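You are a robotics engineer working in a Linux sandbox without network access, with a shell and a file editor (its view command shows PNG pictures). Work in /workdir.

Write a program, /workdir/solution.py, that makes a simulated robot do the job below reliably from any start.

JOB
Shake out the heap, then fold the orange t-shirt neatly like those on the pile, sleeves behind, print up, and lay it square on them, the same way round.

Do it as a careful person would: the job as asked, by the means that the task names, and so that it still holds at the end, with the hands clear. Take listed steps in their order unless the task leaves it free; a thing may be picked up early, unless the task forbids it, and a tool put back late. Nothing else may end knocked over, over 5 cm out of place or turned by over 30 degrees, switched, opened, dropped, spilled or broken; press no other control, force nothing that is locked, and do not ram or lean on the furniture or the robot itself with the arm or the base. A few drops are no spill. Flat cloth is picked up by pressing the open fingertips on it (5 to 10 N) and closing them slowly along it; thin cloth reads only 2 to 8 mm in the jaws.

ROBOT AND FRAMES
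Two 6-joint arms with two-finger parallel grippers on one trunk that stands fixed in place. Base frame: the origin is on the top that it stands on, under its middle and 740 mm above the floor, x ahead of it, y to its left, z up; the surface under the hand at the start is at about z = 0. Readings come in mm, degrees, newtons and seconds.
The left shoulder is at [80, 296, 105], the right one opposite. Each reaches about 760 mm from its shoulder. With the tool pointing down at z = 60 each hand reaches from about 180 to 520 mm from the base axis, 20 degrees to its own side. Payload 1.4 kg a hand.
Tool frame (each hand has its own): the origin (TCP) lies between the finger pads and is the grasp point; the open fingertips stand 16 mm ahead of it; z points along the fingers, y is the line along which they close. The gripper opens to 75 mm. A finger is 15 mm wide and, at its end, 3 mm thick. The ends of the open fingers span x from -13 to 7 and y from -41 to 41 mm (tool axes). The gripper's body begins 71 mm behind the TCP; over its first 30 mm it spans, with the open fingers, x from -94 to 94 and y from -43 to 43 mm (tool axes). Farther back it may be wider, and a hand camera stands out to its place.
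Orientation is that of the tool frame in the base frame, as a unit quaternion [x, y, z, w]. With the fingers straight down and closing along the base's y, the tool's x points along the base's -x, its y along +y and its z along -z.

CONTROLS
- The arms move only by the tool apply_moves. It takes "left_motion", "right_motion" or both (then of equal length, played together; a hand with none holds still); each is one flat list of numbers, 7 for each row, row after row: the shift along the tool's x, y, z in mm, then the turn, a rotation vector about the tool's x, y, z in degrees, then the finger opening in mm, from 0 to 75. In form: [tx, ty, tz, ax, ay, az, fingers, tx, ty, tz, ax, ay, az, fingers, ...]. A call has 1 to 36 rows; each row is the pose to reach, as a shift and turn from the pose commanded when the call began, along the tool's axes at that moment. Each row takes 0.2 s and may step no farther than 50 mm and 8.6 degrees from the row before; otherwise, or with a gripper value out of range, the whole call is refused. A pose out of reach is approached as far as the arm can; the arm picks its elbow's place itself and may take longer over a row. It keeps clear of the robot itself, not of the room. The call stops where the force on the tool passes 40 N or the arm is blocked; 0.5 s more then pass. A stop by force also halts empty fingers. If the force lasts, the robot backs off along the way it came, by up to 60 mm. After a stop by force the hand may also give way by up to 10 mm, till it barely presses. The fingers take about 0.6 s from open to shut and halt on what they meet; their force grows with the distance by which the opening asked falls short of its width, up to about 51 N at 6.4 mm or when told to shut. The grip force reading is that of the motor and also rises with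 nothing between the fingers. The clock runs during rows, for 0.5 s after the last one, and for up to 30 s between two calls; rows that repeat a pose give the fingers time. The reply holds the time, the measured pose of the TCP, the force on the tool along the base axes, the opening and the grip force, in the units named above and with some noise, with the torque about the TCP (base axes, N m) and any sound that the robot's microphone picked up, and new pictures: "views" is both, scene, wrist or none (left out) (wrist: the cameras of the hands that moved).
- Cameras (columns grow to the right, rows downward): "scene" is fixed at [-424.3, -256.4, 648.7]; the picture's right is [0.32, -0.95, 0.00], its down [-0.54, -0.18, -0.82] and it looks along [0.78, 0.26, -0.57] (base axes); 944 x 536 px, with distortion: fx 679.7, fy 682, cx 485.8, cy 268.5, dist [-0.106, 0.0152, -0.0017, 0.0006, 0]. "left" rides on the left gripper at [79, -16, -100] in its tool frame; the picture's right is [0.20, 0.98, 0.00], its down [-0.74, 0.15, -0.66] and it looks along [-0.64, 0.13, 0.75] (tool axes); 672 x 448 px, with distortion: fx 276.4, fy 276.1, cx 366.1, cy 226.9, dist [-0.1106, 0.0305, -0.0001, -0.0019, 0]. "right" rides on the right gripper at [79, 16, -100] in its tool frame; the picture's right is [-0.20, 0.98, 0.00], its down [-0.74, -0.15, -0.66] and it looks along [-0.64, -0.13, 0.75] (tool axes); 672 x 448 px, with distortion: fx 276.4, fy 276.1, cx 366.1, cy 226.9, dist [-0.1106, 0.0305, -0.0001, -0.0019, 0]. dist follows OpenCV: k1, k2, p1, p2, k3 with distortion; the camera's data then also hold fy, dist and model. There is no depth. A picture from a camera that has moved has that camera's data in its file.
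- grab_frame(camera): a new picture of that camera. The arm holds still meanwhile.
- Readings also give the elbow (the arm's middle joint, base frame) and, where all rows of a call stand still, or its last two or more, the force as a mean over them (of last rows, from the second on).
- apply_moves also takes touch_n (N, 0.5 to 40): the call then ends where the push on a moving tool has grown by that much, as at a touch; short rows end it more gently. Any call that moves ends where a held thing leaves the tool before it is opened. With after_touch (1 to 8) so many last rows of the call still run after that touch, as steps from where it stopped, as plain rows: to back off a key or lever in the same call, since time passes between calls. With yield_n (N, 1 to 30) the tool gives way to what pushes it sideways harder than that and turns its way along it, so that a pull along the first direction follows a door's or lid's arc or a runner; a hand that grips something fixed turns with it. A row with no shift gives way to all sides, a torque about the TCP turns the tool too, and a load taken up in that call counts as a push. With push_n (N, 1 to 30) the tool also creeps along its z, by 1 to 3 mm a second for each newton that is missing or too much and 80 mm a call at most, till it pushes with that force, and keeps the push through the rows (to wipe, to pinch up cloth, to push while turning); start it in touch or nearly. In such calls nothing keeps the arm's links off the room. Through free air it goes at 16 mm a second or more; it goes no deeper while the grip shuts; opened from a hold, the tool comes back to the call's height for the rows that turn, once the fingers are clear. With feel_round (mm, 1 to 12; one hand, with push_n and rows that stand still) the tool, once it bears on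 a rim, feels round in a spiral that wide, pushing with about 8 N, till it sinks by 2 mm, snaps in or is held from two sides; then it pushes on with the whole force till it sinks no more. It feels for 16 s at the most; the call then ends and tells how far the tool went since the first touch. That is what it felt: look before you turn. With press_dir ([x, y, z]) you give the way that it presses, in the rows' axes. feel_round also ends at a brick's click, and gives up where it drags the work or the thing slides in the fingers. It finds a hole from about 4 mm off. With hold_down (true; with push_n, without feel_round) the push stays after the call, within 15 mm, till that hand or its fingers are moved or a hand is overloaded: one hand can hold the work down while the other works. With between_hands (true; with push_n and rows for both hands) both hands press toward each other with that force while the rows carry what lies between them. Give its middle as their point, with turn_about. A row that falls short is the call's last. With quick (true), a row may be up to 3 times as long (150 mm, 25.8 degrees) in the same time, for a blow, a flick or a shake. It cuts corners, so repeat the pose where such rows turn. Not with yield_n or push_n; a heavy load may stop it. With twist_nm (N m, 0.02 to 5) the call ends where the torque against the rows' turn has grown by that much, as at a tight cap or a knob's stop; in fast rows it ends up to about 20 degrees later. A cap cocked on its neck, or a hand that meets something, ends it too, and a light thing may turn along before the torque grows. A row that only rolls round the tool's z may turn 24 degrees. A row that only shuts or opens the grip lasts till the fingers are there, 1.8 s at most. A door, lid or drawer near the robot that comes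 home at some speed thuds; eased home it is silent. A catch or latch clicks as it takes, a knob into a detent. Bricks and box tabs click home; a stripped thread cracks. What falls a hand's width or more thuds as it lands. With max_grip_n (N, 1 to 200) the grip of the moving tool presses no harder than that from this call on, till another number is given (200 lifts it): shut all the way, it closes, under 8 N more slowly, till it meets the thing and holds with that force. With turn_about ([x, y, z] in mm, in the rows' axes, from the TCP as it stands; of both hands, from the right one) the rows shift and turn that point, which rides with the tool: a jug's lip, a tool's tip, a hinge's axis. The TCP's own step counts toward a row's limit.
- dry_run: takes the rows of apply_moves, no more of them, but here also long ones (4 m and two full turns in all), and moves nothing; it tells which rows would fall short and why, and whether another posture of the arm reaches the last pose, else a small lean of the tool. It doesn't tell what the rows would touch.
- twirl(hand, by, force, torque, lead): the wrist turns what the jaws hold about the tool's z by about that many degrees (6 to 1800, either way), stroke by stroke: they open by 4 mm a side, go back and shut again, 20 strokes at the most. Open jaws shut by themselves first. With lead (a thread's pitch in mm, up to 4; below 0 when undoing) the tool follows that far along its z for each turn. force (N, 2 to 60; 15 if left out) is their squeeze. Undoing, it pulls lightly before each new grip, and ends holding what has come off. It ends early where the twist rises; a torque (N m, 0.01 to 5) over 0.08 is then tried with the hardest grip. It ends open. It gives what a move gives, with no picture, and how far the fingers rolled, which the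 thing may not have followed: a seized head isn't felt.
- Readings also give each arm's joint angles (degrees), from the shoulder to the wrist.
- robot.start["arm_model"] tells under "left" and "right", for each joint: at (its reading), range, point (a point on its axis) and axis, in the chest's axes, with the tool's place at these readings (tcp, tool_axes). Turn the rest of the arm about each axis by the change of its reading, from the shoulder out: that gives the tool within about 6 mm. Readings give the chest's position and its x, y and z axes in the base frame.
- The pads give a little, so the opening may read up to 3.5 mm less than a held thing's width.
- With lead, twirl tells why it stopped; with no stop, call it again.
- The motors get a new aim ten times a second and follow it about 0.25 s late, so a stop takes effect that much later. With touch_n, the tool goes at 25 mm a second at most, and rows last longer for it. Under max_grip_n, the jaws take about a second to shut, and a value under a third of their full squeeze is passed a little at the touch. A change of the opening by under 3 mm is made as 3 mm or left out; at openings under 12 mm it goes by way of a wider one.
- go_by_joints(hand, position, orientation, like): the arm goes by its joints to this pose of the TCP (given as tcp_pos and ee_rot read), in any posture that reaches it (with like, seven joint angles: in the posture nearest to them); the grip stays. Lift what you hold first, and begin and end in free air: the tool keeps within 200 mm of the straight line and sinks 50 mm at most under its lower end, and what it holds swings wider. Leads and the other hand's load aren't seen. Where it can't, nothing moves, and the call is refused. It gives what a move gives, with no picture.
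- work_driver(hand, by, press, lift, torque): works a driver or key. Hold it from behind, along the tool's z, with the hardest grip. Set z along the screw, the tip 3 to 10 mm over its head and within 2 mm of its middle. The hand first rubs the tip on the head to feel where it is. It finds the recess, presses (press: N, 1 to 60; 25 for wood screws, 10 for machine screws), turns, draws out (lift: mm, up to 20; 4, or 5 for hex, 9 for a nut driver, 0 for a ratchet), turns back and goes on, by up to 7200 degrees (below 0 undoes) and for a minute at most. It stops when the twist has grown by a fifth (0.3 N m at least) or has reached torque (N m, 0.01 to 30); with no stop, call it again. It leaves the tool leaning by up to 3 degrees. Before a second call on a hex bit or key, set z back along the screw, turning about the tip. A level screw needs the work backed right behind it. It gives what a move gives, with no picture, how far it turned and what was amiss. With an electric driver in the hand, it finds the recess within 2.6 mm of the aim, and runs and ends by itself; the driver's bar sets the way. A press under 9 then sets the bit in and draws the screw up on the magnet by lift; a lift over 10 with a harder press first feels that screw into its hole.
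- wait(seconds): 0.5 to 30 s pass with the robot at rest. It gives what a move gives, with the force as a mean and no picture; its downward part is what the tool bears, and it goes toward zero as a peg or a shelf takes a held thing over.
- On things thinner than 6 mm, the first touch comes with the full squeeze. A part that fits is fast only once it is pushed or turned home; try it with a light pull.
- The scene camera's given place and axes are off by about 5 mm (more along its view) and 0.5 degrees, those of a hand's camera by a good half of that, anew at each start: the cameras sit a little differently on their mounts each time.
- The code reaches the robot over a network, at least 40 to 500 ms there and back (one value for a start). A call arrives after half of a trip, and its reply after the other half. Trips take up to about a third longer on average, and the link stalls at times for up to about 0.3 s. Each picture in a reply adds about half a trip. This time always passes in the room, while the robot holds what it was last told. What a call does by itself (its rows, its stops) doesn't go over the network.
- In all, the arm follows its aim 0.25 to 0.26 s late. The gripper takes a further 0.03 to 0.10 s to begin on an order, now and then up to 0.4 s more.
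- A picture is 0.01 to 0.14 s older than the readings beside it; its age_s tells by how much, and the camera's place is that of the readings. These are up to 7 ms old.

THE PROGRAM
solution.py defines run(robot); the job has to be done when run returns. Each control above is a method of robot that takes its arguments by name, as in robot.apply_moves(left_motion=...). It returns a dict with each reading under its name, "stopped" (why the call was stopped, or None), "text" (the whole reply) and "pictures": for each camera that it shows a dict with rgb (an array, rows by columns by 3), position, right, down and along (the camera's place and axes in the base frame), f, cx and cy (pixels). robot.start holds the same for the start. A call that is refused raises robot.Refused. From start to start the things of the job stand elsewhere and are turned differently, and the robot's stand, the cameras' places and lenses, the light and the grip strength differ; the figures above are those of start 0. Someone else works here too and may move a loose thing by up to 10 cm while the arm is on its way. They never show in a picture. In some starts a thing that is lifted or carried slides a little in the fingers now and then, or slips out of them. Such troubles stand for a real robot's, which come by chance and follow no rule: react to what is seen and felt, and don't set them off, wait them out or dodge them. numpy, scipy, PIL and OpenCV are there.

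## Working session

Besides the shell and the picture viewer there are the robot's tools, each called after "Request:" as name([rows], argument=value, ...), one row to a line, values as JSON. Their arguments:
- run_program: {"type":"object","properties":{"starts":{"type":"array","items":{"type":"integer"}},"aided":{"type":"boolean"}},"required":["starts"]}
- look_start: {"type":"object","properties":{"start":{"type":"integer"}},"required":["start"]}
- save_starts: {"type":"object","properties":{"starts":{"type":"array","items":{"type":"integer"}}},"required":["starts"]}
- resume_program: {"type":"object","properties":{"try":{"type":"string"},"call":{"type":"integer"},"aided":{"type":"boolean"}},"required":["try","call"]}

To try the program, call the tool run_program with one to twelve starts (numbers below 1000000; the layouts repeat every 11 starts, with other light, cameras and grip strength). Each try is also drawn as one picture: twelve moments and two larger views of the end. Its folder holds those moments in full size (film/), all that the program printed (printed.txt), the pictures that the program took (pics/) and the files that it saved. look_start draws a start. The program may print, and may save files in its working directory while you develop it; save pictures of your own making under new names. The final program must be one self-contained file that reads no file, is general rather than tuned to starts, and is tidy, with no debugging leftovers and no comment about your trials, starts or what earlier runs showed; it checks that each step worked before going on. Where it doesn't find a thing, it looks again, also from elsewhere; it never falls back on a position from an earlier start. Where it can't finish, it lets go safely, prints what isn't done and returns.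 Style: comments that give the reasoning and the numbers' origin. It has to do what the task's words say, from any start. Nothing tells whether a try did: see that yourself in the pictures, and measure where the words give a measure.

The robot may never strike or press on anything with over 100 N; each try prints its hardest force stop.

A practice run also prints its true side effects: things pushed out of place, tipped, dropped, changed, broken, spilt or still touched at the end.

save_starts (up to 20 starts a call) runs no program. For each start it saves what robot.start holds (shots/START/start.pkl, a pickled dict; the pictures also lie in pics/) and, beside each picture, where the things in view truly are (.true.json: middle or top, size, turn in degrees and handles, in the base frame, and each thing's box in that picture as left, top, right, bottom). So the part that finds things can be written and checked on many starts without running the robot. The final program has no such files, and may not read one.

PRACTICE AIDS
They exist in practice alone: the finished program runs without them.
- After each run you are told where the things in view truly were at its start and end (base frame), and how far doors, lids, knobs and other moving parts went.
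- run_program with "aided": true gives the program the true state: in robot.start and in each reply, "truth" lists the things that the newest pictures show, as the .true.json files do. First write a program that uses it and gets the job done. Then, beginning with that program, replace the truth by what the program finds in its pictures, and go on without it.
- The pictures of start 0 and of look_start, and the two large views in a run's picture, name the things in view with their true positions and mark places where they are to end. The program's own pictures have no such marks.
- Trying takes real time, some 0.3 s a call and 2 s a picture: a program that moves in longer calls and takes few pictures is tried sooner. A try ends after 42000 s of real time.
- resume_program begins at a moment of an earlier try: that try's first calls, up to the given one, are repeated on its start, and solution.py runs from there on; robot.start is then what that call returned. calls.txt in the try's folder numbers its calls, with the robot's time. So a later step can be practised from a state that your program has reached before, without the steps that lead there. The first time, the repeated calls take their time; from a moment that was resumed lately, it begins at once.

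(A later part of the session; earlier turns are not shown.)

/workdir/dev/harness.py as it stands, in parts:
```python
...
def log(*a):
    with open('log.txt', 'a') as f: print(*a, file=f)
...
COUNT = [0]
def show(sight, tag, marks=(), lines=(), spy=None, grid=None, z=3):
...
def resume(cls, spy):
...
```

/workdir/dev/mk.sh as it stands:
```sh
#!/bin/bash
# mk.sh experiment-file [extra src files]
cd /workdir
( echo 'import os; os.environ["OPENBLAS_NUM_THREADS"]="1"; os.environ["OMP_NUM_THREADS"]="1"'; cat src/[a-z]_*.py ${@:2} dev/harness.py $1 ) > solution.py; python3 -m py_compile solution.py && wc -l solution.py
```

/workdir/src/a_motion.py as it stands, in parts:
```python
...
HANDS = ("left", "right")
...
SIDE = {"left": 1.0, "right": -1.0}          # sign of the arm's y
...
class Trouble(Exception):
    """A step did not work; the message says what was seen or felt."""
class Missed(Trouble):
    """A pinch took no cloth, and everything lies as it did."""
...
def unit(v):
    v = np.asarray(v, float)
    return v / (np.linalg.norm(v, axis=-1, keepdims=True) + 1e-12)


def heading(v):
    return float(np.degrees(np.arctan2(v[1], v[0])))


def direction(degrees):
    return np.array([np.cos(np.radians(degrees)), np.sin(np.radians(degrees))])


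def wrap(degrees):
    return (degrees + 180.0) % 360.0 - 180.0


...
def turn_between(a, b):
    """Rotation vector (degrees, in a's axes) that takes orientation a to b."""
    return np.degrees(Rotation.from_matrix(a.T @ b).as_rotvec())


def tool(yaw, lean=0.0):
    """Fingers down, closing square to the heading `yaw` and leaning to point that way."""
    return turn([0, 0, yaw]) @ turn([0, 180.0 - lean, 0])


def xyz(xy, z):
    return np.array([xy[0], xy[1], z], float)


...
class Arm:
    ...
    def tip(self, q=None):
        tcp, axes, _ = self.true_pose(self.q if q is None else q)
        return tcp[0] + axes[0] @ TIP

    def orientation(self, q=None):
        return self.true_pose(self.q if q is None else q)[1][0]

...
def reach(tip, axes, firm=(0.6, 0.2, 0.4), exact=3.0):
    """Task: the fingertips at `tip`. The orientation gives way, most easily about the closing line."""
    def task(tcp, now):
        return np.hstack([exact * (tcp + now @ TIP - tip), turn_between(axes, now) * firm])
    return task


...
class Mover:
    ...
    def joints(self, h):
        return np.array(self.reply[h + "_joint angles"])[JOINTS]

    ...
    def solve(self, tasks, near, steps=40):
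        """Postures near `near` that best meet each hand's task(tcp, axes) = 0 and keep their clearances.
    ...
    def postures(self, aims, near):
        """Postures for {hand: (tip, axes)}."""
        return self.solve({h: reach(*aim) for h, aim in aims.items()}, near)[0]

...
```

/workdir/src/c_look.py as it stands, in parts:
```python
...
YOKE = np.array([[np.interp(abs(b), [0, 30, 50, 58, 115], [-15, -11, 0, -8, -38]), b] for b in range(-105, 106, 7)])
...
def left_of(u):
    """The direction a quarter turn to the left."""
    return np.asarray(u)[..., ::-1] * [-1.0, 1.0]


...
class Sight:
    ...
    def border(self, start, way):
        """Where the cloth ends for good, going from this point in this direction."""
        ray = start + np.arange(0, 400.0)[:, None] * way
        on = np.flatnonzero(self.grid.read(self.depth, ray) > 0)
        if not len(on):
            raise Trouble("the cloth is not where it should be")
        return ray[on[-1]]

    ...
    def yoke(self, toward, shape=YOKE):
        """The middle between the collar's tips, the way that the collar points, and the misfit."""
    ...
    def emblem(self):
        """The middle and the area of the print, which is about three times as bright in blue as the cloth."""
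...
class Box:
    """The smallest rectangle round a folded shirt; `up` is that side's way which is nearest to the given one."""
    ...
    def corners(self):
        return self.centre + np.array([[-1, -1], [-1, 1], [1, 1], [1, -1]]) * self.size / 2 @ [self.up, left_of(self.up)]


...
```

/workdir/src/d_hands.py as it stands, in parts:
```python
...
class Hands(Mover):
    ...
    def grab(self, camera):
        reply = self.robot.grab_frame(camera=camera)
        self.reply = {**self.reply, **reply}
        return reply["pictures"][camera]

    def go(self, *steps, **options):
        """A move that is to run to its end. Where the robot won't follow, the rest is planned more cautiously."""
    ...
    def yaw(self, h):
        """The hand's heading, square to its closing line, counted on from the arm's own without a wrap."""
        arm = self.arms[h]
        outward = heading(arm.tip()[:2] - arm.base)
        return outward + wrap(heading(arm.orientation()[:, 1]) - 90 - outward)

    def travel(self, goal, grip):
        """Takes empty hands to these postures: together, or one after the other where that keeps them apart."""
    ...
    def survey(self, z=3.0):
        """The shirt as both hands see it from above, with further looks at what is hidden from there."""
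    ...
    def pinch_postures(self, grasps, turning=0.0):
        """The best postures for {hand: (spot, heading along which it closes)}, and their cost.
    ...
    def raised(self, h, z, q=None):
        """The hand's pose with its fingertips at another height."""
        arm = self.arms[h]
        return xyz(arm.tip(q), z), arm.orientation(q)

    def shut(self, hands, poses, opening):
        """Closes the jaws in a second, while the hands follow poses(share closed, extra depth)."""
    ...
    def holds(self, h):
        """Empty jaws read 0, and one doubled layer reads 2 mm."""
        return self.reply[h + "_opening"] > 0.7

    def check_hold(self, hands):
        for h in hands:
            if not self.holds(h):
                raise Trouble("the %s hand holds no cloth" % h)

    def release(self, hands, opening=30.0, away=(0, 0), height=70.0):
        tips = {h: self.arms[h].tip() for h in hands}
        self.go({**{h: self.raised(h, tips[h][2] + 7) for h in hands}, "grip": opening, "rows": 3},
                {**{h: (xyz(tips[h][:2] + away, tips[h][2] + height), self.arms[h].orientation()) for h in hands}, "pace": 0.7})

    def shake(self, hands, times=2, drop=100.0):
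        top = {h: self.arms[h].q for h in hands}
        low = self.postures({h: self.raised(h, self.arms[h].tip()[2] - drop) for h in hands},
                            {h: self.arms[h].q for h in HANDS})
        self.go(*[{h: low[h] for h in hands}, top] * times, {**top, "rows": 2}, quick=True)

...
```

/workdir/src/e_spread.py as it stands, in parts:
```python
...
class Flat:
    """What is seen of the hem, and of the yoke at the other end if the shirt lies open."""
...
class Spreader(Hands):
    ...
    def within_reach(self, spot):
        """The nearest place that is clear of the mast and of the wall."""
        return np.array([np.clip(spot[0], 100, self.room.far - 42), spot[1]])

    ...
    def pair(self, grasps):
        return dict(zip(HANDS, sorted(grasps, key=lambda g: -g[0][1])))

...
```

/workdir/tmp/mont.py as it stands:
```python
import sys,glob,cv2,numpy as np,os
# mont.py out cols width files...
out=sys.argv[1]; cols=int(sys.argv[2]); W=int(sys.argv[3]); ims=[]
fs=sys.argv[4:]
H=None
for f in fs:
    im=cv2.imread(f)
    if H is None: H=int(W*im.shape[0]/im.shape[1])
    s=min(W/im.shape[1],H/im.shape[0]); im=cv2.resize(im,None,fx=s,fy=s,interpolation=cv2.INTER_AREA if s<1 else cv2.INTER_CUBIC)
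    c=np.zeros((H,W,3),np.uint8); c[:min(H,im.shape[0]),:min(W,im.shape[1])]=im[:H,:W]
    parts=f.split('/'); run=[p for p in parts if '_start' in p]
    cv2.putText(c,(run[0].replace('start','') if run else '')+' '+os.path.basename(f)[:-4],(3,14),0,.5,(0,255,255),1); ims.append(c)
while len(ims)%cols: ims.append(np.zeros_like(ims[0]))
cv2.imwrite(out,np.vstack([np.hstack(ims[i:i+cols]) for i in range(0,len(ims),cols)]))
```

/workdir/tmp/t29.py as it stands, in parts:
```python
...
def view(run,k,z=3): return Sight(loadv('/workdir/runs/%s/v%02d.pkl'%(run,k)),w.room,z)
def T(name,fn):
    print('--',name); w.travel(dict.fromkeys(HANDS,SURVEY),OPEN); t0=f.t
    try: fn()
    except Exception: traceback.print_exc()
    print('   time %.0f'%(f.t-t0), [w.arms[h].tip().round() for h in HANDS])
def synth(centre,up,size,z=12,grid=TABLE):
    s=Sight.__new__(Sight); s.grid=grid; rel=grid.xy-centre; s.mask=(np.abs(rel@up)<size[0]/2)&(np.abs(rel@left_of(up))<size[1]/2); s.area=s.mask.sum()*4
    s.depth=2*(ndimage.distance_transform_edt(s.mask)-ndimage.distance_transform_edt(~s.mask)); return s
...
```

View /workdir/tmp/m.jpg

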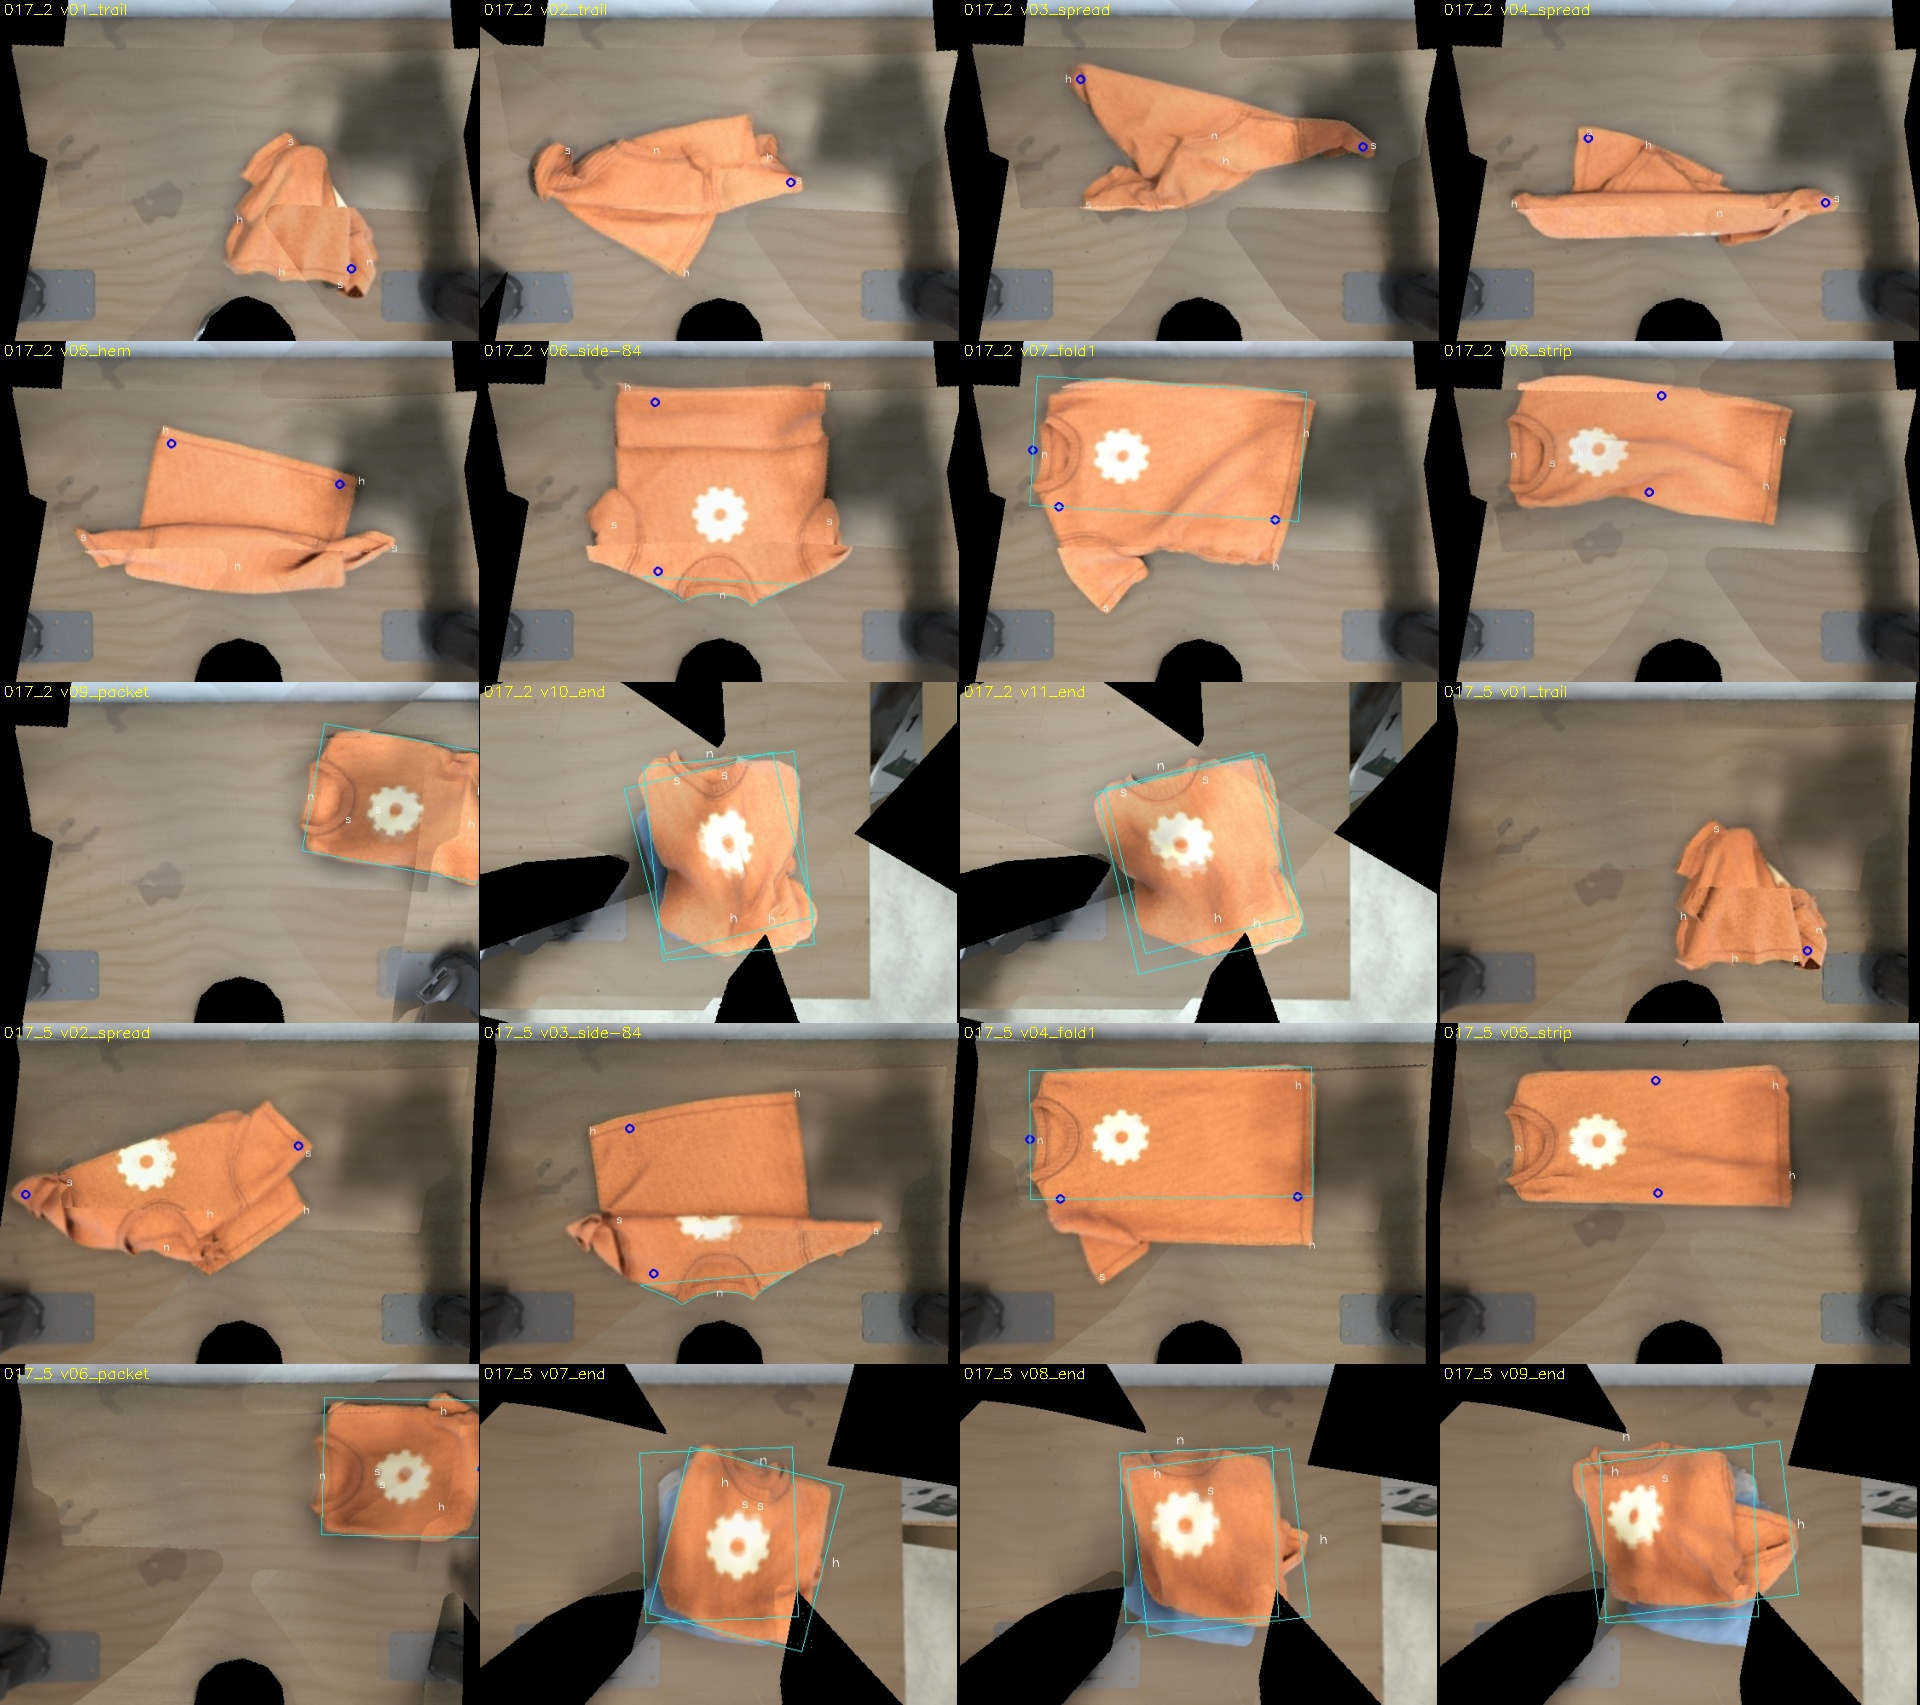

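```bash
cd /workdir && cat > dev/e15.py <<'EOF'
LIMIT = 1e9
def shots(w, tag, cams=('scene',)):
    for c in cams: cv2.imwrite('h%02d_%s_%s.jpg' % (COUNT[0], tag, c[0]), w.grab(c)['rgb'][..., ::-1])
class Brace:
    def __init__(self, hands):
        self.hands = hands
        left, right = (hands.arms[h].tip() for h in HANDS)
        self.centre, self.span, self.z = (left + right)[:2] / 2, np.linalg.norm((left - right)[:2]), (left + right)[2] / 2
        self.heading = 90 + wrap(heading(left - right) - 90)
        self.skew = {h: hands.yaw(h) - self.heading for h in HANDS}
        self.q = {h: hands.arms[h].q for h in HANDS}; self.worst = 0
    def to(self, centre, z, along=None, pace=.6, span=None):
        a, b = np.r_[self.centre, self.z, self.heading, self.span], np.r_[centre, z, self.heading if along is None else along, span or self.span]
        steps = []
        for x, y, z, along, span in np.linspace(a, b, 1 + int(np.ceil(max(np.linalg.norm((b - a)[:3]) / 85, abs(b - a)[3] / 24, .1))))[1:]:
            tips = {h: xyz([x, y] + SIDE[h] * span / 2 * direction(along), z) for h in HANDS}
            firm = np.interp(z, [120, 300], [1, .4]) * np.array([.4, .2, .3])
            self.q, cost = self.hands.solve({h: reach(tips[h], tool(along + self.skew[h]), firm) for h in HANDS}, self.q)
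            steps.append({**self.q, 'straight': True, 'pace': pace}); self.worst = max(self.worst, cost)
            log('    ', np.round([x, y, z, along]), 'cost %.0f' % cost, *[(round(float(np.linalg.norm(self.hands.arms[h].tip(self.q[h]) - tips[h])), 1), np.round(turn_between(tool(along + self.skew[h]), self.hands.arms[h].orientation(self.q[h])))) for h in HANDS])
        self.centre, self.z, self.heading, self.span = b[:2], b[2], b[3], b[4]
        return steps
def pinch_at(w, grasps, opening=40.0, hover=60.0, turning=0.0, floor=0.0):
    q, cost = w.pinch_postures(grasps, turning); log('pinch cost %.0f' % cost)
    if cost > 900: raise Trouble("the hands can't get at the cloth there")
    w.travel(w.postures({h: w.raised(h, floor + hover, q[h]) for h in grasps}, q), opening)
    w.go({**{h: w.raised(h, floor + 14, q[h]) for h in grasps}, "pace": 0.6}, {**{h: w.raised(h, floor - 4, q[h]) for h in grasps}, "rows": 2})
    level = {h: w.arms[h].tip(w.joints(h))[2] for h in grasps}; log('level', level)
    w.shut(grasps, lambda share, more: {h: w.raised(h, level[h] - 7 - more, q[h]) for h in grasps}, opening)
    if not all(w.holds(h) for h in grasps):
        w.release(list(grasps)); raise Missed("a pinch took no cloth")
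def double(w, flat, centre, B=92., bottom=172.):
    spots = [flat.sight.border(flat.top - 100 * flat.up + b * left_of(flat.up), flat.up) - 15 * flat.up for b in (B, -B)]
    gs = w.pair([(w.within_reach(p), heading(flat.up)) for p in spots])
    natural = heading(flat.up) + (0 if flat.face_up else 180)
    goal = min((50, 130), key=lambda g: abs(wrap(g - natural))); turning = wrap(goal - natural); u = direction(goal)
    show(flat.sight, 'shoulders', [g[0] for g in gs.values()], spy=w.robot); log('natural', natural, 'turning', turning)
    pinch_at(w, gs, 36, turning=turning)
    b = Brace(w); hang = 340.; along = b.heading + turning; fold = centre - 97 * u
    w.go(*b.to(b.centre - 10 * flat.up, 60), *b.to([260, b.centre[1]], hang + 35, span=b.span + 4)); w.check_hold(HANDS); w.shake(HANDS, 1, 80)
    w.go(*b.to(fold + (bottom + 10) * u, hang + 25, along), {'hold': HANDS, 'rows': 3}); w.check_hold(HANDS); shots(w, 'hang')
    w.go(*b.to(fold + bottom * u, hang), *b.to(fold - 5 * u, hang - bottom - 5), *b.to(fold + 152 * u, 16)); w.check_hold(HANDS); w.release(HANDS, 30)
    return u
class Doubled:
    def __init__(self, sight, up):
        self.sight = sight; self.print, area = sight.emblem()
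        edge = np.array([sight.border(self.print + b * left_of(up), -up) for b in np.linspace(-65, 65, 9)])
        slope = np.polyfit(edge @ left_of(up), edge @ up, 1)[0]; self.up = u = unit(up - slope * left_of(up)); self.left = l = left_of(u)
        top, way, misfit = sight.yoke(u, YOKE[np.abs(YOKE[:, 1]) <= 63])
        self.below = np.median((self.print - edge) @ u)
        log('doubled head %.0f print %s area %.0f below %.0f | yoke %.1f way %.0f top' % (heading(u), self.print, area, self.below, misfit, heading(way)), (top - self.print) @ np.array([u, l]).T,
            'sides', [[round((sight.border(self.at(a, 0), s * l) - self.print) @ l) for a in (-45, -15, 20, 55, 85)] for s in (1, -1)])
    def at(self, a, b): return self.print + a * self.up + b * self.left
    def line(self, b, bite=14):
        return self.sight.border(self.at(0, b), self.up) - bite * self.up, self.sight.border(self.at(0, b), -self.up) + bite * self.up
def fold_one(w, d, goal, goal_heading, floor, F=72.):
    top, low = d.line(-F); turning = wrap(goal_heading - heading(d.up)); c = direction(goal_heading); l = left_of(c)
    show(d.sight, 'doubled', [top, low, d.print], spy=w.robot, z=8)
    pinch_at(w, {'left': (top, heading(d.up)), 'right': (low, heading(d.up))}, 42, turning=turning)
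    b = Brace(w); depth = 140 + F; along = b.heading + turning
    end = goal + ((b.centre - d.print) @ d.up + d.below - 98) * c - (F + 8) * l
    w.go(*b.to(b.centre + 10 * d.left, 60), *b.to(b.centre + 110 * d.left, depth + 90, span=b.span + 4)); w.check_hold(HANDS); shots(w, 'lift', ('scene', 'left', 'right'))
    w.go(*b.to(end + (depth + 55) * l, depth + 95, along), {'hold': HANDS, 'rows': 3}); w.check_hold(HANDS); shots(w, 'over')
    w.go(*b.to(end + (depth + 5) * l, depth + 50), *b.to(end + (depth - 20) * l, depth - 8 + floor), *b.to(end, floor + 16)); w.check_hold(HANDS); w.release(HANDS, 32)
def fold_two(w, d, floor, F=72., lift=125., inward=130.):
    top, low = d.line(F); show(d.sight, 'one', [top, low, d.print], spy=w.robot, z=floor + 12)
    pinch_at(w, {'left': (top, heading(d.up)), 'right': (low, heading(d.up))}, 42, floor=floor)
    b = Brace(w); a, l = b.centre, d.left
    w.go(*b.to(a - .2 * inward * l, floor + 45), *b.to(a - inward * l, floor + lift, span=b.span + 4), {'hold': HANDS, 'rows': 1}); w.check_hold(HANDS); shots(w, 'mid', ('scene', 'left', 'right'))
    w.go(*b.to(a - .8 * inward * l, floor + .9 * lift), *b.to(a, floor + 16)); w.check_hold(HANDS); w.release(HANDS, 32)
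def experiment(spy):
    w = resume(Pusher, spy)
    u = double(w, Flat(w.survey()), np.array([255., 100]))
    fold_one(w, Doubled(w.survey(8), u), np.array([280., -170]), 0, 0)
    fold_two(w, Doubled(w.survey(10), direction(0)), 0)
    s = w.survey(14); box = Box(s, direction(0)); log('packet', box.centre, heading(box.up), box.size, box.fill); Doubled(s, direction(0)); show(s, 'end', [], [box.corners()], spy=spy, z=14); shots(w, 'end')
EOF
dev/mk.sh dev/e15.py && cd tmp && cat lv.py fake.py && cat > t36.py <<'EOF'
from t29 import *
ns['shots']=lambda *a,**k: None
s=view('017_start5',3); fl=Flat(s)
T('double',lambda: double(w,fl,np.array([255.,100])))
fl.face_up=False
T('double Q',lambda: double(w,fl,np.array([255.,100])))
def fakeD(centre,hd,size):
    u=direction(hd); d=Doubled.__new__(Doubled); d.sight=synth(np.array(centre,float),u,size); d.up=u; d.left=left_of(u); d.print=centre-15*u; d.below=70; return d
for hd in (130,50):
    T('one',lambda: fold_one(w,fakeD(np.array([255.,100])-10*direction(hd),hd,(175,280)),np.array([280.,-170]),0,0))
T('two',lambda: fold_two(w,fakeD(np.array([270.,-170]),0,(175,280)),0))
EOF
python3 t36.py; grep -v '^#' log.txt | cut -c1-170
```

```text
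1434 solution.py
import os,time,sys,glob,re,ast; ns={}
exec(open('/workdir/solution.py').read(),ns); globals().update(ns)
def loadv(path):
    out=[]
    for d in pickle.load(open(path,'rb')):
        p=Picture.__new__(Picture); p.__dict__.update(d); p.rgb=cv2.imdecode(d['rgb'],1); p.free=cv2.imdecode(d['free'],0); out.append(p)
    return out
def room_of(run):
    r=Room(); m=re.search(r'calib \S+ (\S+) (\S+) (\S+)',open(run+'/log.txt').read())
    r.far,r.left,r.right=map(float,m.groups()) if m else (444,460,-740); return r
def truths(run):
    out={}; t=None
    for l in open(run+'/log.txt'):
        if '   truth' in l:
            try: t=ast.literal_eval(l[l.index('{'):])
            except Exception: pass
        m=re.match(r'\s+view (\d+) (\S+)',l)
        if m: out[int(m.group(1))]=(m.group(2),t)
    return out
# a kinematic stand-in for the robot, to catch programming errors and to look at planned paths
import pickle,numpy as np
from scipy.spatial.transform import Rotation as Rot
class Fake:
    class Refused(Exception): pass
    def __init__(s,ns,st=0):
        s.ns=ns; s.start=pickle.load(open(f'/workdir/shots/{st}/start.pkl','rb')); s.r=dict(s.start); s.r.pop('truth',None)
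        s.arms={h:ns['Arm'](h,s.start,ns['Room']()) for h in ns['HANDS']}; s.q={h:a.zero.copy() for h,a in s.arms.items()}
        s.cmd={h:a.commanded for h,a in s.arms.items()}; s.t=0; s.worst=(1e9,)
    def ik(s,h,p,R):
        a=s.arms[h]; q=s.q[h].copy(); probe=np.vstack([np.zeros(6),.02*np.eye(6)])
        for _ in range(30):
            t,A,_=a.read_pose(q+probe); m=np.hstack([t-p,3*s.ns['turn_between'](R,A)])
            if np.abs(m[0]).max()<.05: break
            J=(m[1:]-m[0])/.02; d=np.linalg.solve(J@J.T+.01*np.eye(6),-J@m[0]); q=np.clip(q+d*min(1,15/np.abs(d).max()),a.limits[:,0]-2,a.limits[:,1]+2)
        if np.abs(m[0]).max()>3: print('  IK miss',h,m[0].round(1),q.round())
        s.q[h]=q
    def reply(s):
        for h,a in s.arms.items():
            t,A,_=a.read_pose(s.q[h]); s.r[h+'_tcp_pos']=list(t[0]); s.r[h+'_ee_rot']=list(Rot.from_matrix(A[0]).as_quat()); s.r[h+'_joint angles']=list(np.insert(s.q[h],2,0))
        s.r['stopped']=None; s.r['text']=''; s.r['time']=s.t; return dict(s.r)
    def go_by_joints(s,**k): return s.reply()
    def grab_frame(s,camera): return s.reply()
    def wait(s,seconds): return s.reply()
    def apply_moves(s,**k):
        T={h:np.reshape(k[h+'_motion'],(-1,7)) for h in s.arms if h+'_motion' in k}; n=len(next(iter(T.values()))); base=dict(s.cmd); lim=3 if k.get('quick') else 1
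        for i in range(n):
            for h,t in T.items():
                p=base[h][0]+base[h][1]@t[i,:3]; R=base[h][1]@s.ns['turn'](t[i,3:6])
                if np.linalg.norm(p-s.cmd[h][0])>50*lim or np.linalg.norm(s.ns['turn_between'](s.cmd[h][1],R))>8.6*lim or not 0<=t[i,6]<=75: raise s.Refused('row %d %s'%(i,t[i]))
                s.cmd[h]=(p,R); s.ik(h,p,R); s.r[h+'_opening']=max(t[i,6],3)
            for h in T:
                a=s.arms[h]; a.room=s.room if hasattr(s,'room') else a.room; o=s.arms[s.ns['OTHER'][h]].balls(s.q[s.ns['OTHER'][h]])[None,:,:3]
                c=a.crowding(s.q[h][None],a.true_pose(s.q[h])[2],a.read_pose(s.q[h])[2],o)[0]
                if c.max()>6: print('  crowd',h,'row',i,'of',n,round(c.max()),'idx',c.argmax(),a.tip(s.q[h]).round())
        s.t+=.2*n+.5; return s.reply()
-- double
  crowd left row 0 of 14 9 idx 9 [299. 236. 109.]
  crowd right row 0 of 14 10 idx 9 [ 298. -237.  113.]
   time 27 [array([293., 201.,  86.]), array([147.,  83.,  86.])]
-- double Q
   time 25 [array([219., 204.,  86.]), array([361.,  80.,  86.])]
-- one
   time 28 [array([ 342., -250.,   86.]), array([ 192., -250.,   86.])]
-- one
   time 23 [array([ 342., -250.,   86.]), array([ 192., -250.,   86.])]
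-- two
   time 16 [array([344., -98.,  86.]), array([196., -98.,  86.])]
  flat: yoke 1.6 print 2060 up True length 275
natural -175.0 turning -55.0
pinch cost 36
level {'left': np.float64(-3.9998856894912915), 'right': np.float64(-4.368060574337834)}
     [139.   8.  60.  94.] cost 30 (0.0, array([ -1., -18.,   0.])) (0.0, array([ -0., -21.,  -0.]))
     [169.   8. 139.  94.] cost 24 (0.0, array([ -1., -18.,  -0.])) (0.0, array([  0., -19.,   1.]))
     [199.   8. 218.  94.] cost 12 (0.0, array([ -2., -17.,  -0.])) (0.0, array([  3., -18.,   0.]))
     [230.   8. 296.  94.] cost 21 (0.0, array([ -8., -35.,  -2.])) (0.0, array([ 10., -34.,   3.]))
     [260.   8. 375.  94.] cost 44 (0.0, array([-12., -51.,  -6.])) (0.0, array([ 15., -51.,   7.]))
     [240.  60. 372.  76.] cost 53 (0.0, array([-31., -43., -12.])) (0.0, array([  3., -47.,   1.]))
     [220. 113. 368.  57.] cost 66 (0.0, array([-45.,  -5.,  -0.])) (0.0, array([ -3., -46.,  -1.]))
     [200. 165. 365.  39.] cost 64 (0.0, array([-41.,  18.,   3.])) (0.0, array([ -9., -52.,  -3.]))
     [207. 157. 340.  39.] cost 50 (0.0, array([-36.,  17.,   5.])) (0.0, array([ -7., -47.,  -3.]))
     [245. 112. 281.  39.] cost 26 (0.0, array([-18.,  21.,   6.])) (0.0, array([ -5., -32.,  -1.]))
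     [283.  67. 222.  39.] cost 19 (0.0, array([-13.,   3.,   2.])) (0.0, array([ -1., -19.,   0.]))
     [321.  22. 163.  39.] cost 53 (0.1, array([-11.,   6., -18.])) (0.0, array([ -2., -24.,  -1.]))
     [287.  62. 114.  39.] cost 19 (0.0, array([-2.,  5., -1.])) (0.0, array([ -0., -21.,  -1.]))
     [253. 102.  65.  39.] cost 6 (0.0, array([ 1., -8.,  1.])) (0.0, array([-1., -9.,  0.]))
     [220. 142.  16.  39.] cost 6 (0.0, array([  0., -11.,  -2.])) (0.0, array([ 1., -4.,  0.]))
natural 5.0 turning 45.0
pinch cost 36
level {'left': np.float64(-3.999885689086863), 'right': np.float64(-4.368060574124284)}
     [139.   8.  60.  94.] cost 30 (0.0, array([ -1., -18.,   0.])) (0.0, array([ -0., -21.,  -0.]))
     [169.   8. 139.  94.] cost 24 (0.0, array([ -1., -18.,  -0.])) (0.0, array([  0., -19.,   1.]))
     [199.   8. 218.  94.] cost 12 (0.0, array([ -2., -17.,  -0.])) (0.0, array([  3., -18.,   0.]))
     [230.   8. 296.  94.] cost 21 (0.0, array([ -8., -35.,  -2.])) (0.0, array([ 10., -34.,   3.]))
     [260.   8. 375.  94.] cost 44 (0.0, array([-12., -51.,  -6.])) (0.0, array([ 15., -51.,   7.]))
     [285.  86. 370. 117.] cost 52 (0.0, array([-10., -51.,  -4.])) (0.0, array([ 22., -55.,  10.]))
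     [310. 165. 365. 139.] cost 87 (0.0, array([ -8., -51.,  -4.])) (0.0, array([ 41., -53.,  23.]))
     [303. 157. 340. 139.] cost 72 (0.0, array([ -5., -47.,  -2.])) (0.0, array([ 39., -46.,  19.]))
     [265. 112. 281. 139.] cost 45 (0.0, array([  8., -36.,  -0.])) (0.2, array([ 29., -14.,   1.]))
     [227.  67. 222. 139.] cost 32 (0.1, array([ 11., -18.,   1.])) (0.0, array([16., -6., -2.]))
     [189.  22. 163. 139.] cost 7 (0.0, array([ -4., -10.,   1.])) (0.0, array([ 3., -5.,  2.]))
     [223.  62. 114. 139.] cost 9 (0.0, array([  1., -11.,   1.])) (0.0, array([-2., -8.,  0.]))
     [257. 102.  65. 139.] cost 11 (0.0, array([ -1., -10.,   0.])) (0.0, array([ -4., -11.,   0.]))
     [290. 142.  16. 139.] cost 76 (0.1, array([  4., -17.,  21.])) (0.0, array([-0., -3., 15.]))
pinch cost 29
level {'left': np.float64(-3.9999883767159545), 'right': np.float64(-4.382984380864833)}
     [309. 132.  60. 130.] cost 18 (0.0, array([ 3.,  4., -1.])) (0.0, array([ -3., -20.,   0.]))
     [288. 115. 120. 130.] cost 13 (0.0, array([ 3.,  9., -1.])) (0.0, array([ -4., -11.,   1.]))
     [267.  97. 181. 130.] cost 15 (0.0, array([8., 2., 0.])) (0.0, array([ -3., -16.,   0.]))
     [246.  79. 242. 130.] cost 39 (0.0, array([23., -4.,  1.])) (0.0, array([ -2., -25.,  -0.]))
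     [225.  61. 302. 130.] cost 41 (0.0, array([36.,  9., -3.])) (0.0, array([ -2., -35.,  -1.]))
     [232.  54. 303. 108.] cost 35 (0.0, array([ 30., -16.,  -0.])) (0.0, array([ -8., -34.,  -5.]))
     [239.  47. 304.  87.] cost 26 (0.0, array([ 10., -37.,   3.])) (0.0, array([-16., -34.,  -5.]))
     [246.  39. 304.  65.] cost 30 (0.0, array([  3., -34.,   1.])) (0.0, array([-29., -11.,  -1.]))
     [253.  32. 305.  43.] cost 24 (0.0, array([ -1., -34.,  -0.])) (0.1, array([-22.,  24.,   7.]))
     [260.  24. 306.  22.] cost 18 (0.0, array([ -4., -36.,  -1.])) (0.0, array([-9., 34., -3.]))
     [267.  17. 307.  -0.] cost 30 (0.0, array([ -9., -39.,  -3.])) (0.0, array([ -0.,  36., -25.]))
     [267. -33. 262.  -0.] cost 33 (0.0, array([ -4., -36.,   1.])) (0.0, array([ -1.,  28., -20.]))
     [267. -58. 204.  -0.] cost 45 (0.0, array([ -1., -28.,  -2.])) (0.0, array([ -4.,  11., -23.]))
     [ 267. -106.  157.   -0.] cost 63 (0.0, array([ -3., -28.,  13.])) (0.0, array([ -4.,   7., -18.]))
     [ 267. -154.  110.   -0.] cost 54 (0.0, array([ -5., -32.,  -2.])) (0.0, array([-3.,  4., -9.]))
     [ 267. -202.   63.   -0.] cost 37 (0.0, array([ -1., -30.,   0.])) (0.0, array([-1., -1.,  1.]))
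     [ 267. -250.   16.   -0.] cost 102 (0.2, array([  3., -36., -19.])) (0.3, array([  0.,  -7., -12.]))
pinch cost 39
level {'left': np.float64(-4.000269364715548), 'right': np.float64(-4.366985114044681)}
     [296.  52.  60.  50.] cost 7 (0.0, array([ -2., -12.,   1.])) (0.0, array([ 2.,  2., -1.]))
     [275.  70. 120.  50.] cost 1 (0.0, array([-1., -5.,  0.])) (0.0, array([ 1., -0., -0.]))
     [254.  88. 181.  50.] cost 8 (0.0, array([-0., -7., -0.])) (0.0, array([ 8., -4., -0.]))
     [233. 106. 242.  50.] cost 25 (0.0, array([ -1., -21.,  -0.])) (0.0, array([ 17., -15.,   1.]))
     [212. 123. 302.  50.] cost 27 (0.0, array([ -2., -35.,  -1.])) (0.0, array([ 22., -31.,   5.]))
     [230.  88. 304.  33.] cost 22 (0.0, array([ -4., -34.,  -1.])) (0.0, array([ 14., -37.,   4.]))
     [249.  52. 305.  17.] cost 20 (0.0, array([ -6., -36.,  -2.])) (0.0, array([  8., -37.,   3.]))
     [267.  17. 307.  -0.] cost 21 (0.0, array([ -9., -40.,  -3.])) (0.0, array([  5., -36.,   1.]))
     [267. -33. 262.  -0.] cost 23 (0.0, array([ -7., -33.,  -1.])) (0.0, array([  5., -26.,   1.]))
     [267. -58. 204.  -0.] cost 26 (0.0, array([  2., -30.,  -1.])) (0.0, array([  4., -16.,  -1.]))
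     [ 267. -106.  157.   -0.] cost 32 (0.0, array([  2., -27.,  -0.])) (0.0, array([  6., -13.,  -1.]))
     [ 267. -154.  110.   -0.] cost 41 (0.0, array([  1., -28.,  -0.])) (0.0, array([  5., -11.,  -1.]))
     [ 267. -202.   63.   -0.] cost 42 (0.0, array([ -1., -31.,  -0.])) (0.0, array([ 4., -8., -1.]))
     [ 267. -250.   16.   -0.] cost 59 (0.1, array([  3., -38.,   0.])) (0.0, array([ 2., -2., -1.]))
pinch cost 7
level {'left': np.float64(-4.0002873904059), 'right': np.float64(-4.334256519450443)}
     [ 270. -124.   45.    0.] cost 19 (0.0, array([ -1., -21.,  -0.])) (0.0, array([ 2.,  3., -1.]))
     [ 270. -176.   85.    0.] cost 42 (0.0, array([  0., -28.,  -0.])) (0.0, array([  4., -13.,  -1.]))
     [ 270. -228.  125.    0.] cost 72 (0.0, array([ -1., -42.,  -1.])) (0.0, array([ 4., -7., -2.]))
     [ 270. -202.  112.    0.] cost 67 (0.0, array([  4., -39.,   2.])) (0.0, array([-0., -4., -5.]))
     [ 270. -150.   64.    0.] cost 33 (0.0, array([  4., -23.,   1.])) (0.0, array([ 6., -9., -3.]))
     [270. -98.  16.   0.] cost 8 (0.0, array([  2., -10.,  -0.])) (0.0, array([ 4.,  1., -2.]))
```

Request:
resume_program(try="017_start5", call=35, aided=true)

```text
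start 5: the program ran to its end; ended at 210 s after 52 calls; force stops 0; side effects: none; picture: runs/021_start5/film.png
truly, at the start (base frame, mm): small orange t-shirt middle [169.0, -89.0, 22.0], its own corners (two of the hem, then the upper outer ends) [[147.0, -4.0, 2.0], [89.0, -75.0, 10.0], [89.0, -159.0, 15.0], [268.0, -50.0, 1.0]], the middle of its top edge [128.0, -191.0, 7.0], 24% lying open; folded blue t-shirt middle [220.0, -482.0, 30.0], turned -88.0 degrees; folded grey t-shirt middle [227.0, -488.0, 10.0], turned -90.0 degrees
truly, at the end (base frame, mm): small orange t-shirt middle [249.0, -175.0, 12.0], its own corners (two of the hem, then the upper outer ends) [[339.0, -102.0, 4.0], [351.0, -210.0, 2.0], [272.0, -253.0, 14.0], [186.0, -119.0, 1.0]], the middle of its top edge [331.0, -152.0, 15.0], 41% lying open
```

```bash
cd /workdir && ls runs/021_start5 && grep -v '^     \[' runs/021_start5/log.txt | cut -c1-230 && python3 tmp/mont.py tmp/m.jpg 3 640 runs/021_start5/v*.jpg runs/021_start5/h*.jpg
```

```text
calls.txt
film
film.png
h01_hang_s.jpg
h02_lift_l.jpg
h02_lift_r.jpg
h02_lift_s.jpg
h02_over_s.jpg
h03_mid_l.jpg
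h03_mid_r.jpg
h03_mid_s.jpg
h04_end_s.jpg
log.txt
pics
printed.txt
solution.py
v01.pkl
v01_shoulders.jpg
v02.pkl
v02_doubled.jpg
v03.pkl
v03_one.jpg
v04.pkl
v04_end.jpg
#1 go_by 0 rows t=84.8 wall=4 
#2 go_by 0 rows t=85.8 wall=6 
#3 apply 1 rows t=86.8 wall=8  | l [260. 127. 315.] F[-0. -0. -1.] o73.5 g0 | r [ 260. -128.  316.] F[ 1. -0.  1.] o74.8 g0
#4 wait 0 rows t=88.3 wall=11 
#5   truth {'top_z': 44.0, 'own_corners': [[373.0, -106.0, 2.0], [321.0, 176.0, 2.0], [199.0, 139.0, 28.0], [184.0, -215.0, 11.0]], 'lies_open': 0.64, 'neck': [98.0, 1.0, 4.0]}
#6   truth {'top_z': 44.0, 'own_corners': [[373.0, -106.0, 2.0], [321.0, 176.0, 2.0], [199.0, 139.0, 28.0], [184.0, -215.0, 11.0]], 'lies_open': 0.64, 'neck': [98.0, 1.0, 4.0]}
  flat: yoke 1.7 print 2012 up True length 274
  view 1 shoulders call 6 area 77624 unseen 0
natural -176.0 turning -54.0
pinch cost 40
#7 apply 23 rows t=95.3 wall=30  | l [125. 115.  79.] F[ 1.  0. -0.] o36.5 g0 | r [131. -93.  75.] F[ 1.  0. -0.] o37.8 g0
#8 apply 4 rows t=97.4 wall=66  | l [125. 114.  19.] F[ 0. -0.  6.] o36.2 g0 | r [139. -78.  24.] F[-1. -2.  8.] o34.5 g0
level {'left': np.float64(1.1371325131606298), 'right': np.float64(10.440061430302645)}
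#9 apply 8 rows t=99.9 wall=133  | l [129. 113.  19.] F[0. 1. 8.] o3.2 g16 | r [138. -81.  26.] F[1. 0. 2.] o2.8 g58
#10 apply 19 rows t=104.9 wall=175  | l [248. 119. 376.] F[-0. -1. -1.] o3.0 g15 | r [260. -99. 384.] F[0. 1. 2.] o2.8 g58
#11 apply 4 rows t=106.5 wall=188  | l [248. 120. 377.] F[ 0. -0. -2.] o3.0 g14 | r [260. -99. 385.] F[-1.  1.  0.] o2.8 g57
#12 apply 24 rows t=112.5 wall=236  | l [267. 238. 368.] F[-0. -0. -0.] o3.0 g15 | r [115.  98. 374.] F[-1.  3.  2.] o2.8 g58
#13   truth {'top_z': 381.0, 'own_corners': [[147.0, 69.0, 13.0], [322.0, 245.0, 33.0], [243.0, 274.0, 285.0], [58.0, 136.0, 269.0]], 'lies_open': 0.14, 'neck': [183.0, 179.0, 346.0]}
#14 apply 29 rows t=120.1 wall=295  | l [294. 212.  33.] F[ 1. -1.  1.] o3.0 g14 | r [145.  84.  34.] F[-0. -3.  1.] o2.8 g58
#15 apply 5 rows t=121.9 wall=318  | l [293. 214. 100.] F[-1. -0. -1.] o30.0 g0 | r [143.  83.  97.] F[-1. -1. -1.] o29.5 g0
#16 apply 31 rows t=129.2 wall=335  | l [260. 128. 313.] F[ 0. -0.  1.] o73.0 g0 | r [ 260. -128.  316.] F[ 0. -0.  1.] o75.0 g0
#17 wait 0 rows t=130.5 wall=339 
#18   truth {'top_z': 35.0, 'own_corners': [[139.0, 69.0, 2.0], [298.0, 258.0, 3.0], [354.0, 185.0, 5.0], [166.0, 33.0, 11.0]], 'lies_open': 0.47, 'neck': [200.0, 146.0, 14.0]}
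#19   truth {'top_z': 35.0, 'own_corners': [[139.0, 69.0, 2.0], [298.0, 258.0, 3.0], [354.0, 185.0, 5.0], [166.0, 33.0, 11.0]], 'lies_open': 0.47, 'neck': [200.0, 146.0, 14.0]}
doubled head 125 print [260.4  75.4] area 3980 below 58 | yoke 4.2 way 126 top [136.9 -43.5] sides [[138, 154, 150, 136, 124], [-152, -173, -178, -175, -157]]
  view 2 doubled call 19 area 55324 unseen 0
pinch cost 12
#20 apply 18 rows t=137.2 wall=356  | l [254. 212.  81.] F[ 1. -0.  0.] o41.0 g0 | r [336.  78.  77.] F[-1. -2.  0.] o41.0 g0
#21 apply 4 rows t=138.9 wall=374  | l [255. 211.  21.] F[0. 2. 7.] o41.0 g0 | r [337.  80.  26.] F[-1. -2.  8.] o41.0 g0
level {'left': np.float64(1.6290198888448373), 'right': np.float64(10.29316497984815)}
#22 apply 8 rows t=141.3 wall=431  | l [259. 205.  20.] F[ 1. -1.  6.] o2.8 g10 | r [338.  84.  27.] F[-2. -1.  3.] o3.8 g21
#23 apply 19 rows t=146.2 wall=494  | l [151. 154. 311.] F[ 0.  0. -1.] o2.5 g10 | r [235.  10. 314.] F[0. 1. 0.] o3.8 g20
#24   truth {'top_z': 315.0, 'own_corners': [[169.0, 138.0, 117.0], [180.0, 155.0, 248.0], [232.0, 104.0, 251.0], [177.0, 33.0, 30.0]], 'lies_open': 0.18, 'neck': [137.0, 114.0, 237.0]}
#25   truth {'top_z': 315.0, 'own_corners': [[169.0, 137.0, 116.0], [181.0, 154.0, 248.0], [232.0, 104.0, 251.0], [177.0, 33.0, 30.0]], 'lies_open': 0.18, 'neck': [137.0, 114.0, 237.0]}
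#26   truth {'top_z': 315.0, 'own_corners': [[169.0, 137.0, 116.0], [180.0, 154.0, 248.0], [232.0, 104.0, 251.0], [177.0, 33.0, 30.0]], 'lies_open': 0.18, 'neck': [137.0, 114.0, 237.0]}
#27 apply 36 rows t=156.0 wall=593  | l [334.  63. 313.] F[-0.  0. -1.] o2.5 g10 | r [191.  -4. 320.] F[ 1.  0. -1.] o3.8 g20
#28 apply 6 rows t=158.1 wall=625  | l [349.  36. 312.] F[-2.  1. -1.] o2.5 g9 | r [198.  10. 321.] F[ 0. -0. -1.] o3.8 g21
#29   truth {'top_z': 329.0, 'own_corners': [[292.0, -6.0, 119.0], [346.0, 0.0, 261.0], [285.0, -1.0, 245.0], [174.0, 31.0, 55.0]], 'lies_open': 0.14, 'neck': [317.0, 47.0, 229.0]}
#30 apply 21 rows t=163.8 wall=710  | l [ 356. -226.   26.] F[ 1. -2.  1.] o2.5 g10 | r [ 197. -239.   32.] F[1. 0. 0.] o3.8 g20
#31 apply 5 rows t=165.8 wall=737  | l [ 355. -230.   88.] F[ 1. -2. -0.] o32.5 g0 | r [ 194. -241.   98.] F[-1. -0. -1.] o31.8 g0
#32 apply 25 rows t=171.9 wall=750  | l [262. 128. 317.] F[ 1. -0.  0.] o73.5 g0 | r [ 260. -128.  315.] F[-1.  1. -1.] o72.5 g0
#33 wait 0 rows t=173.2 wall=753 
#34   truth {'top_z': 34.0, 'own_corners': [[311.0, -103.0, 2.0], [352.0, -212.0, 2.0], [272.0, -253.0, 15.0], [181.0, -28.0, 1.0]], 'lies_open': 0.43, 'neck': [330.0, -153.0, 4.0]}
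#35   truth {'top_z': 34.0, 'own_corners': [[311.0, -103.0, 2.0], [352.0, -212.0, 2.0], [272.0, -253.0, 15.0], [181.0, -28.0, 1.0]], 'lies_open': 0.43, 'neck': [330.0, -153.0, 4.0]}
#36 apply 14 rows t=177.9 wall=764  | l [232. 305. 242.] F[ 1. -1.  2.] o73.5 g0 | r [ 203. -311.  175.] F[ 0. -0.  0.] o72.5 g0
#37 wait 0 rows t=179.2 wall=766 
#38   truth {'top_z': 34.0, 'own_corners': [[311.0, -103.0, 2.0], [352.0, -212.0, 2.0], [272.0, -253.0, 15.0], [181.0, -28.0, 1.0]], 'lies_open': 0.43, 'neck': [330.0, -153.0, 4.0]}
doubled head 10 print [ 221.4 -176.6] area 3316 below 49 | yoke 4.1 way 3 top [154.8 -37.6] sides [[156, 165, 170, 154, 122], [-107, -127, -117, -121, -124]]
  view 3 one call 38 area 50368 unseen 0
pinch cost 0
#39 apply 32 rows t=188.5 wall=786  | l [337. -68.  78.] F[-2.  0. -0.] o42.0 g0 | r [ 173. -113.   75.] F[-0. -1. -0.] o41.0 g0
#40 apply 4 rows t=190.1 wall=798  | l [338. -71.  21.] F[ 3. -4.  3.] o42.0 g0 | r [ 176. -110.   22.] F[-2.  0. 10.] o41.0 g0
level {'left': np.float64(3.2518820195504325), 'right': np.float64(6.086316094243241)}
#41 apply 8 rows t=192.6 wall=841  | l [334. -71.  21.] F[-1.  1.  2.] o3.0 g13 | r [ 180. -110.   22.] F[-0.  1.  6.] o4.0 g12
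#42 apply 9 rows t=195.3 wall=885  | l [ 358. -190.  128.] F[-2.  1. -1.] o3.0 g13 | r [ 200. -240.  141.] F[-0.  1.  0.] o4.0 g12
#43   truth {'top_z': 149.0, 'own_corners': [[355.0, -228.0, 117.0], [352.0, -211.0, 2.0], [272.0, -253.0, 15.0], [200.0, -167.0, 33.0]], 'lies_open': 0.2, 'neck': [347.0, -249.0, 89.0]}
#44   truth {'top_z': 149.0, 'own_corners': [[355.0, -228.0, 117.0], [352.0, -211.0, 2.0], [272.0, -253.0, 15.0], [200.0, -167.0, 33.0]], 'lies_open': 0.19, 'neck': [347.0, -249.0, 89.0]}
#45   truth {'top_z': 149.0, 'own_corners': [[355.0, -228.0, 117.0], [352.0, -211.0, 2.0], [272.0, -253.0, 15.0], [200.0, -167.0, 33.0]], 'lies_open': 0.2, 'neck': [347.0, -249.0, 89.0]}
#46 apply 10 rows t=199.4 wall=942  | l [336. -73.  35.] F[ 3. -4.  0.] o3.0 g13 | r [ 175. -114.   32.] F[ 0. -2. -0.] o4.0 g12
#47 apply 5 rows t=201.2 wall=964  | l [340. -69.  99.] F[ 2. -4.  1.] o32.2 g0 | r [ 173. -114.   99.] F[ 1.  0. -2.] o32.0 g0
#48 apply 24 rows t=206.9 wall=976  | l [261. 127. 316.] F[0. 0. 2.] o75.0 g0 | r [ 261. -128.  313.] F[ 1. -0.  1.] o73.8 g0
#49 wait 0 rows t=208.2 wall=980 
#50   truth {'top_z': 35.0, 'own_corners': [[339.0, -102.0, 4.0], [351.0, -210.0, 2.0], [272.0, -253.0, 14.0], [186.0, -119.0, 1.0]], 'lies_open': 0.41, 'neck': [331.0, -152.0, 15.0]}
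#51   truth {'top_z': 35.0, 'own_corners': [[339.0, -102.0, 4.0], [351.0, -210.0, 2.0], [272.0, -253.0, 14.0], [186.0, -119.0, 1.0]], 'lies_open': 0.41, 'neck': [331.0, -152.0, 15.0]}
packet [ 261.7 -166.9] 6.000000000000001 [210.9 249. ] 0.8821998097445645
doubled head 5 print [ 213.8 -183.1] area 3972 below 49 | yoke 4.1 way 2 top [163.5 -23.7] sides [[138, 140, 130, 125, 110], [-51, -114, -114, -112, -108]]
  view 4 end call 51 area 46328 unseen 0
#52   truth {'top_z': 35.0, 'own_corners': [[339.0, -102.0, 4.0], [351.0, -210.0, 2.0], [272.0, -253.0, 14.0], [186.0, -119.0, 1.0]], 'lies_open': 0.41, 'neck': [331.0, -152.0, 15.0]}
```

View /workdir/tmp/m.jpg

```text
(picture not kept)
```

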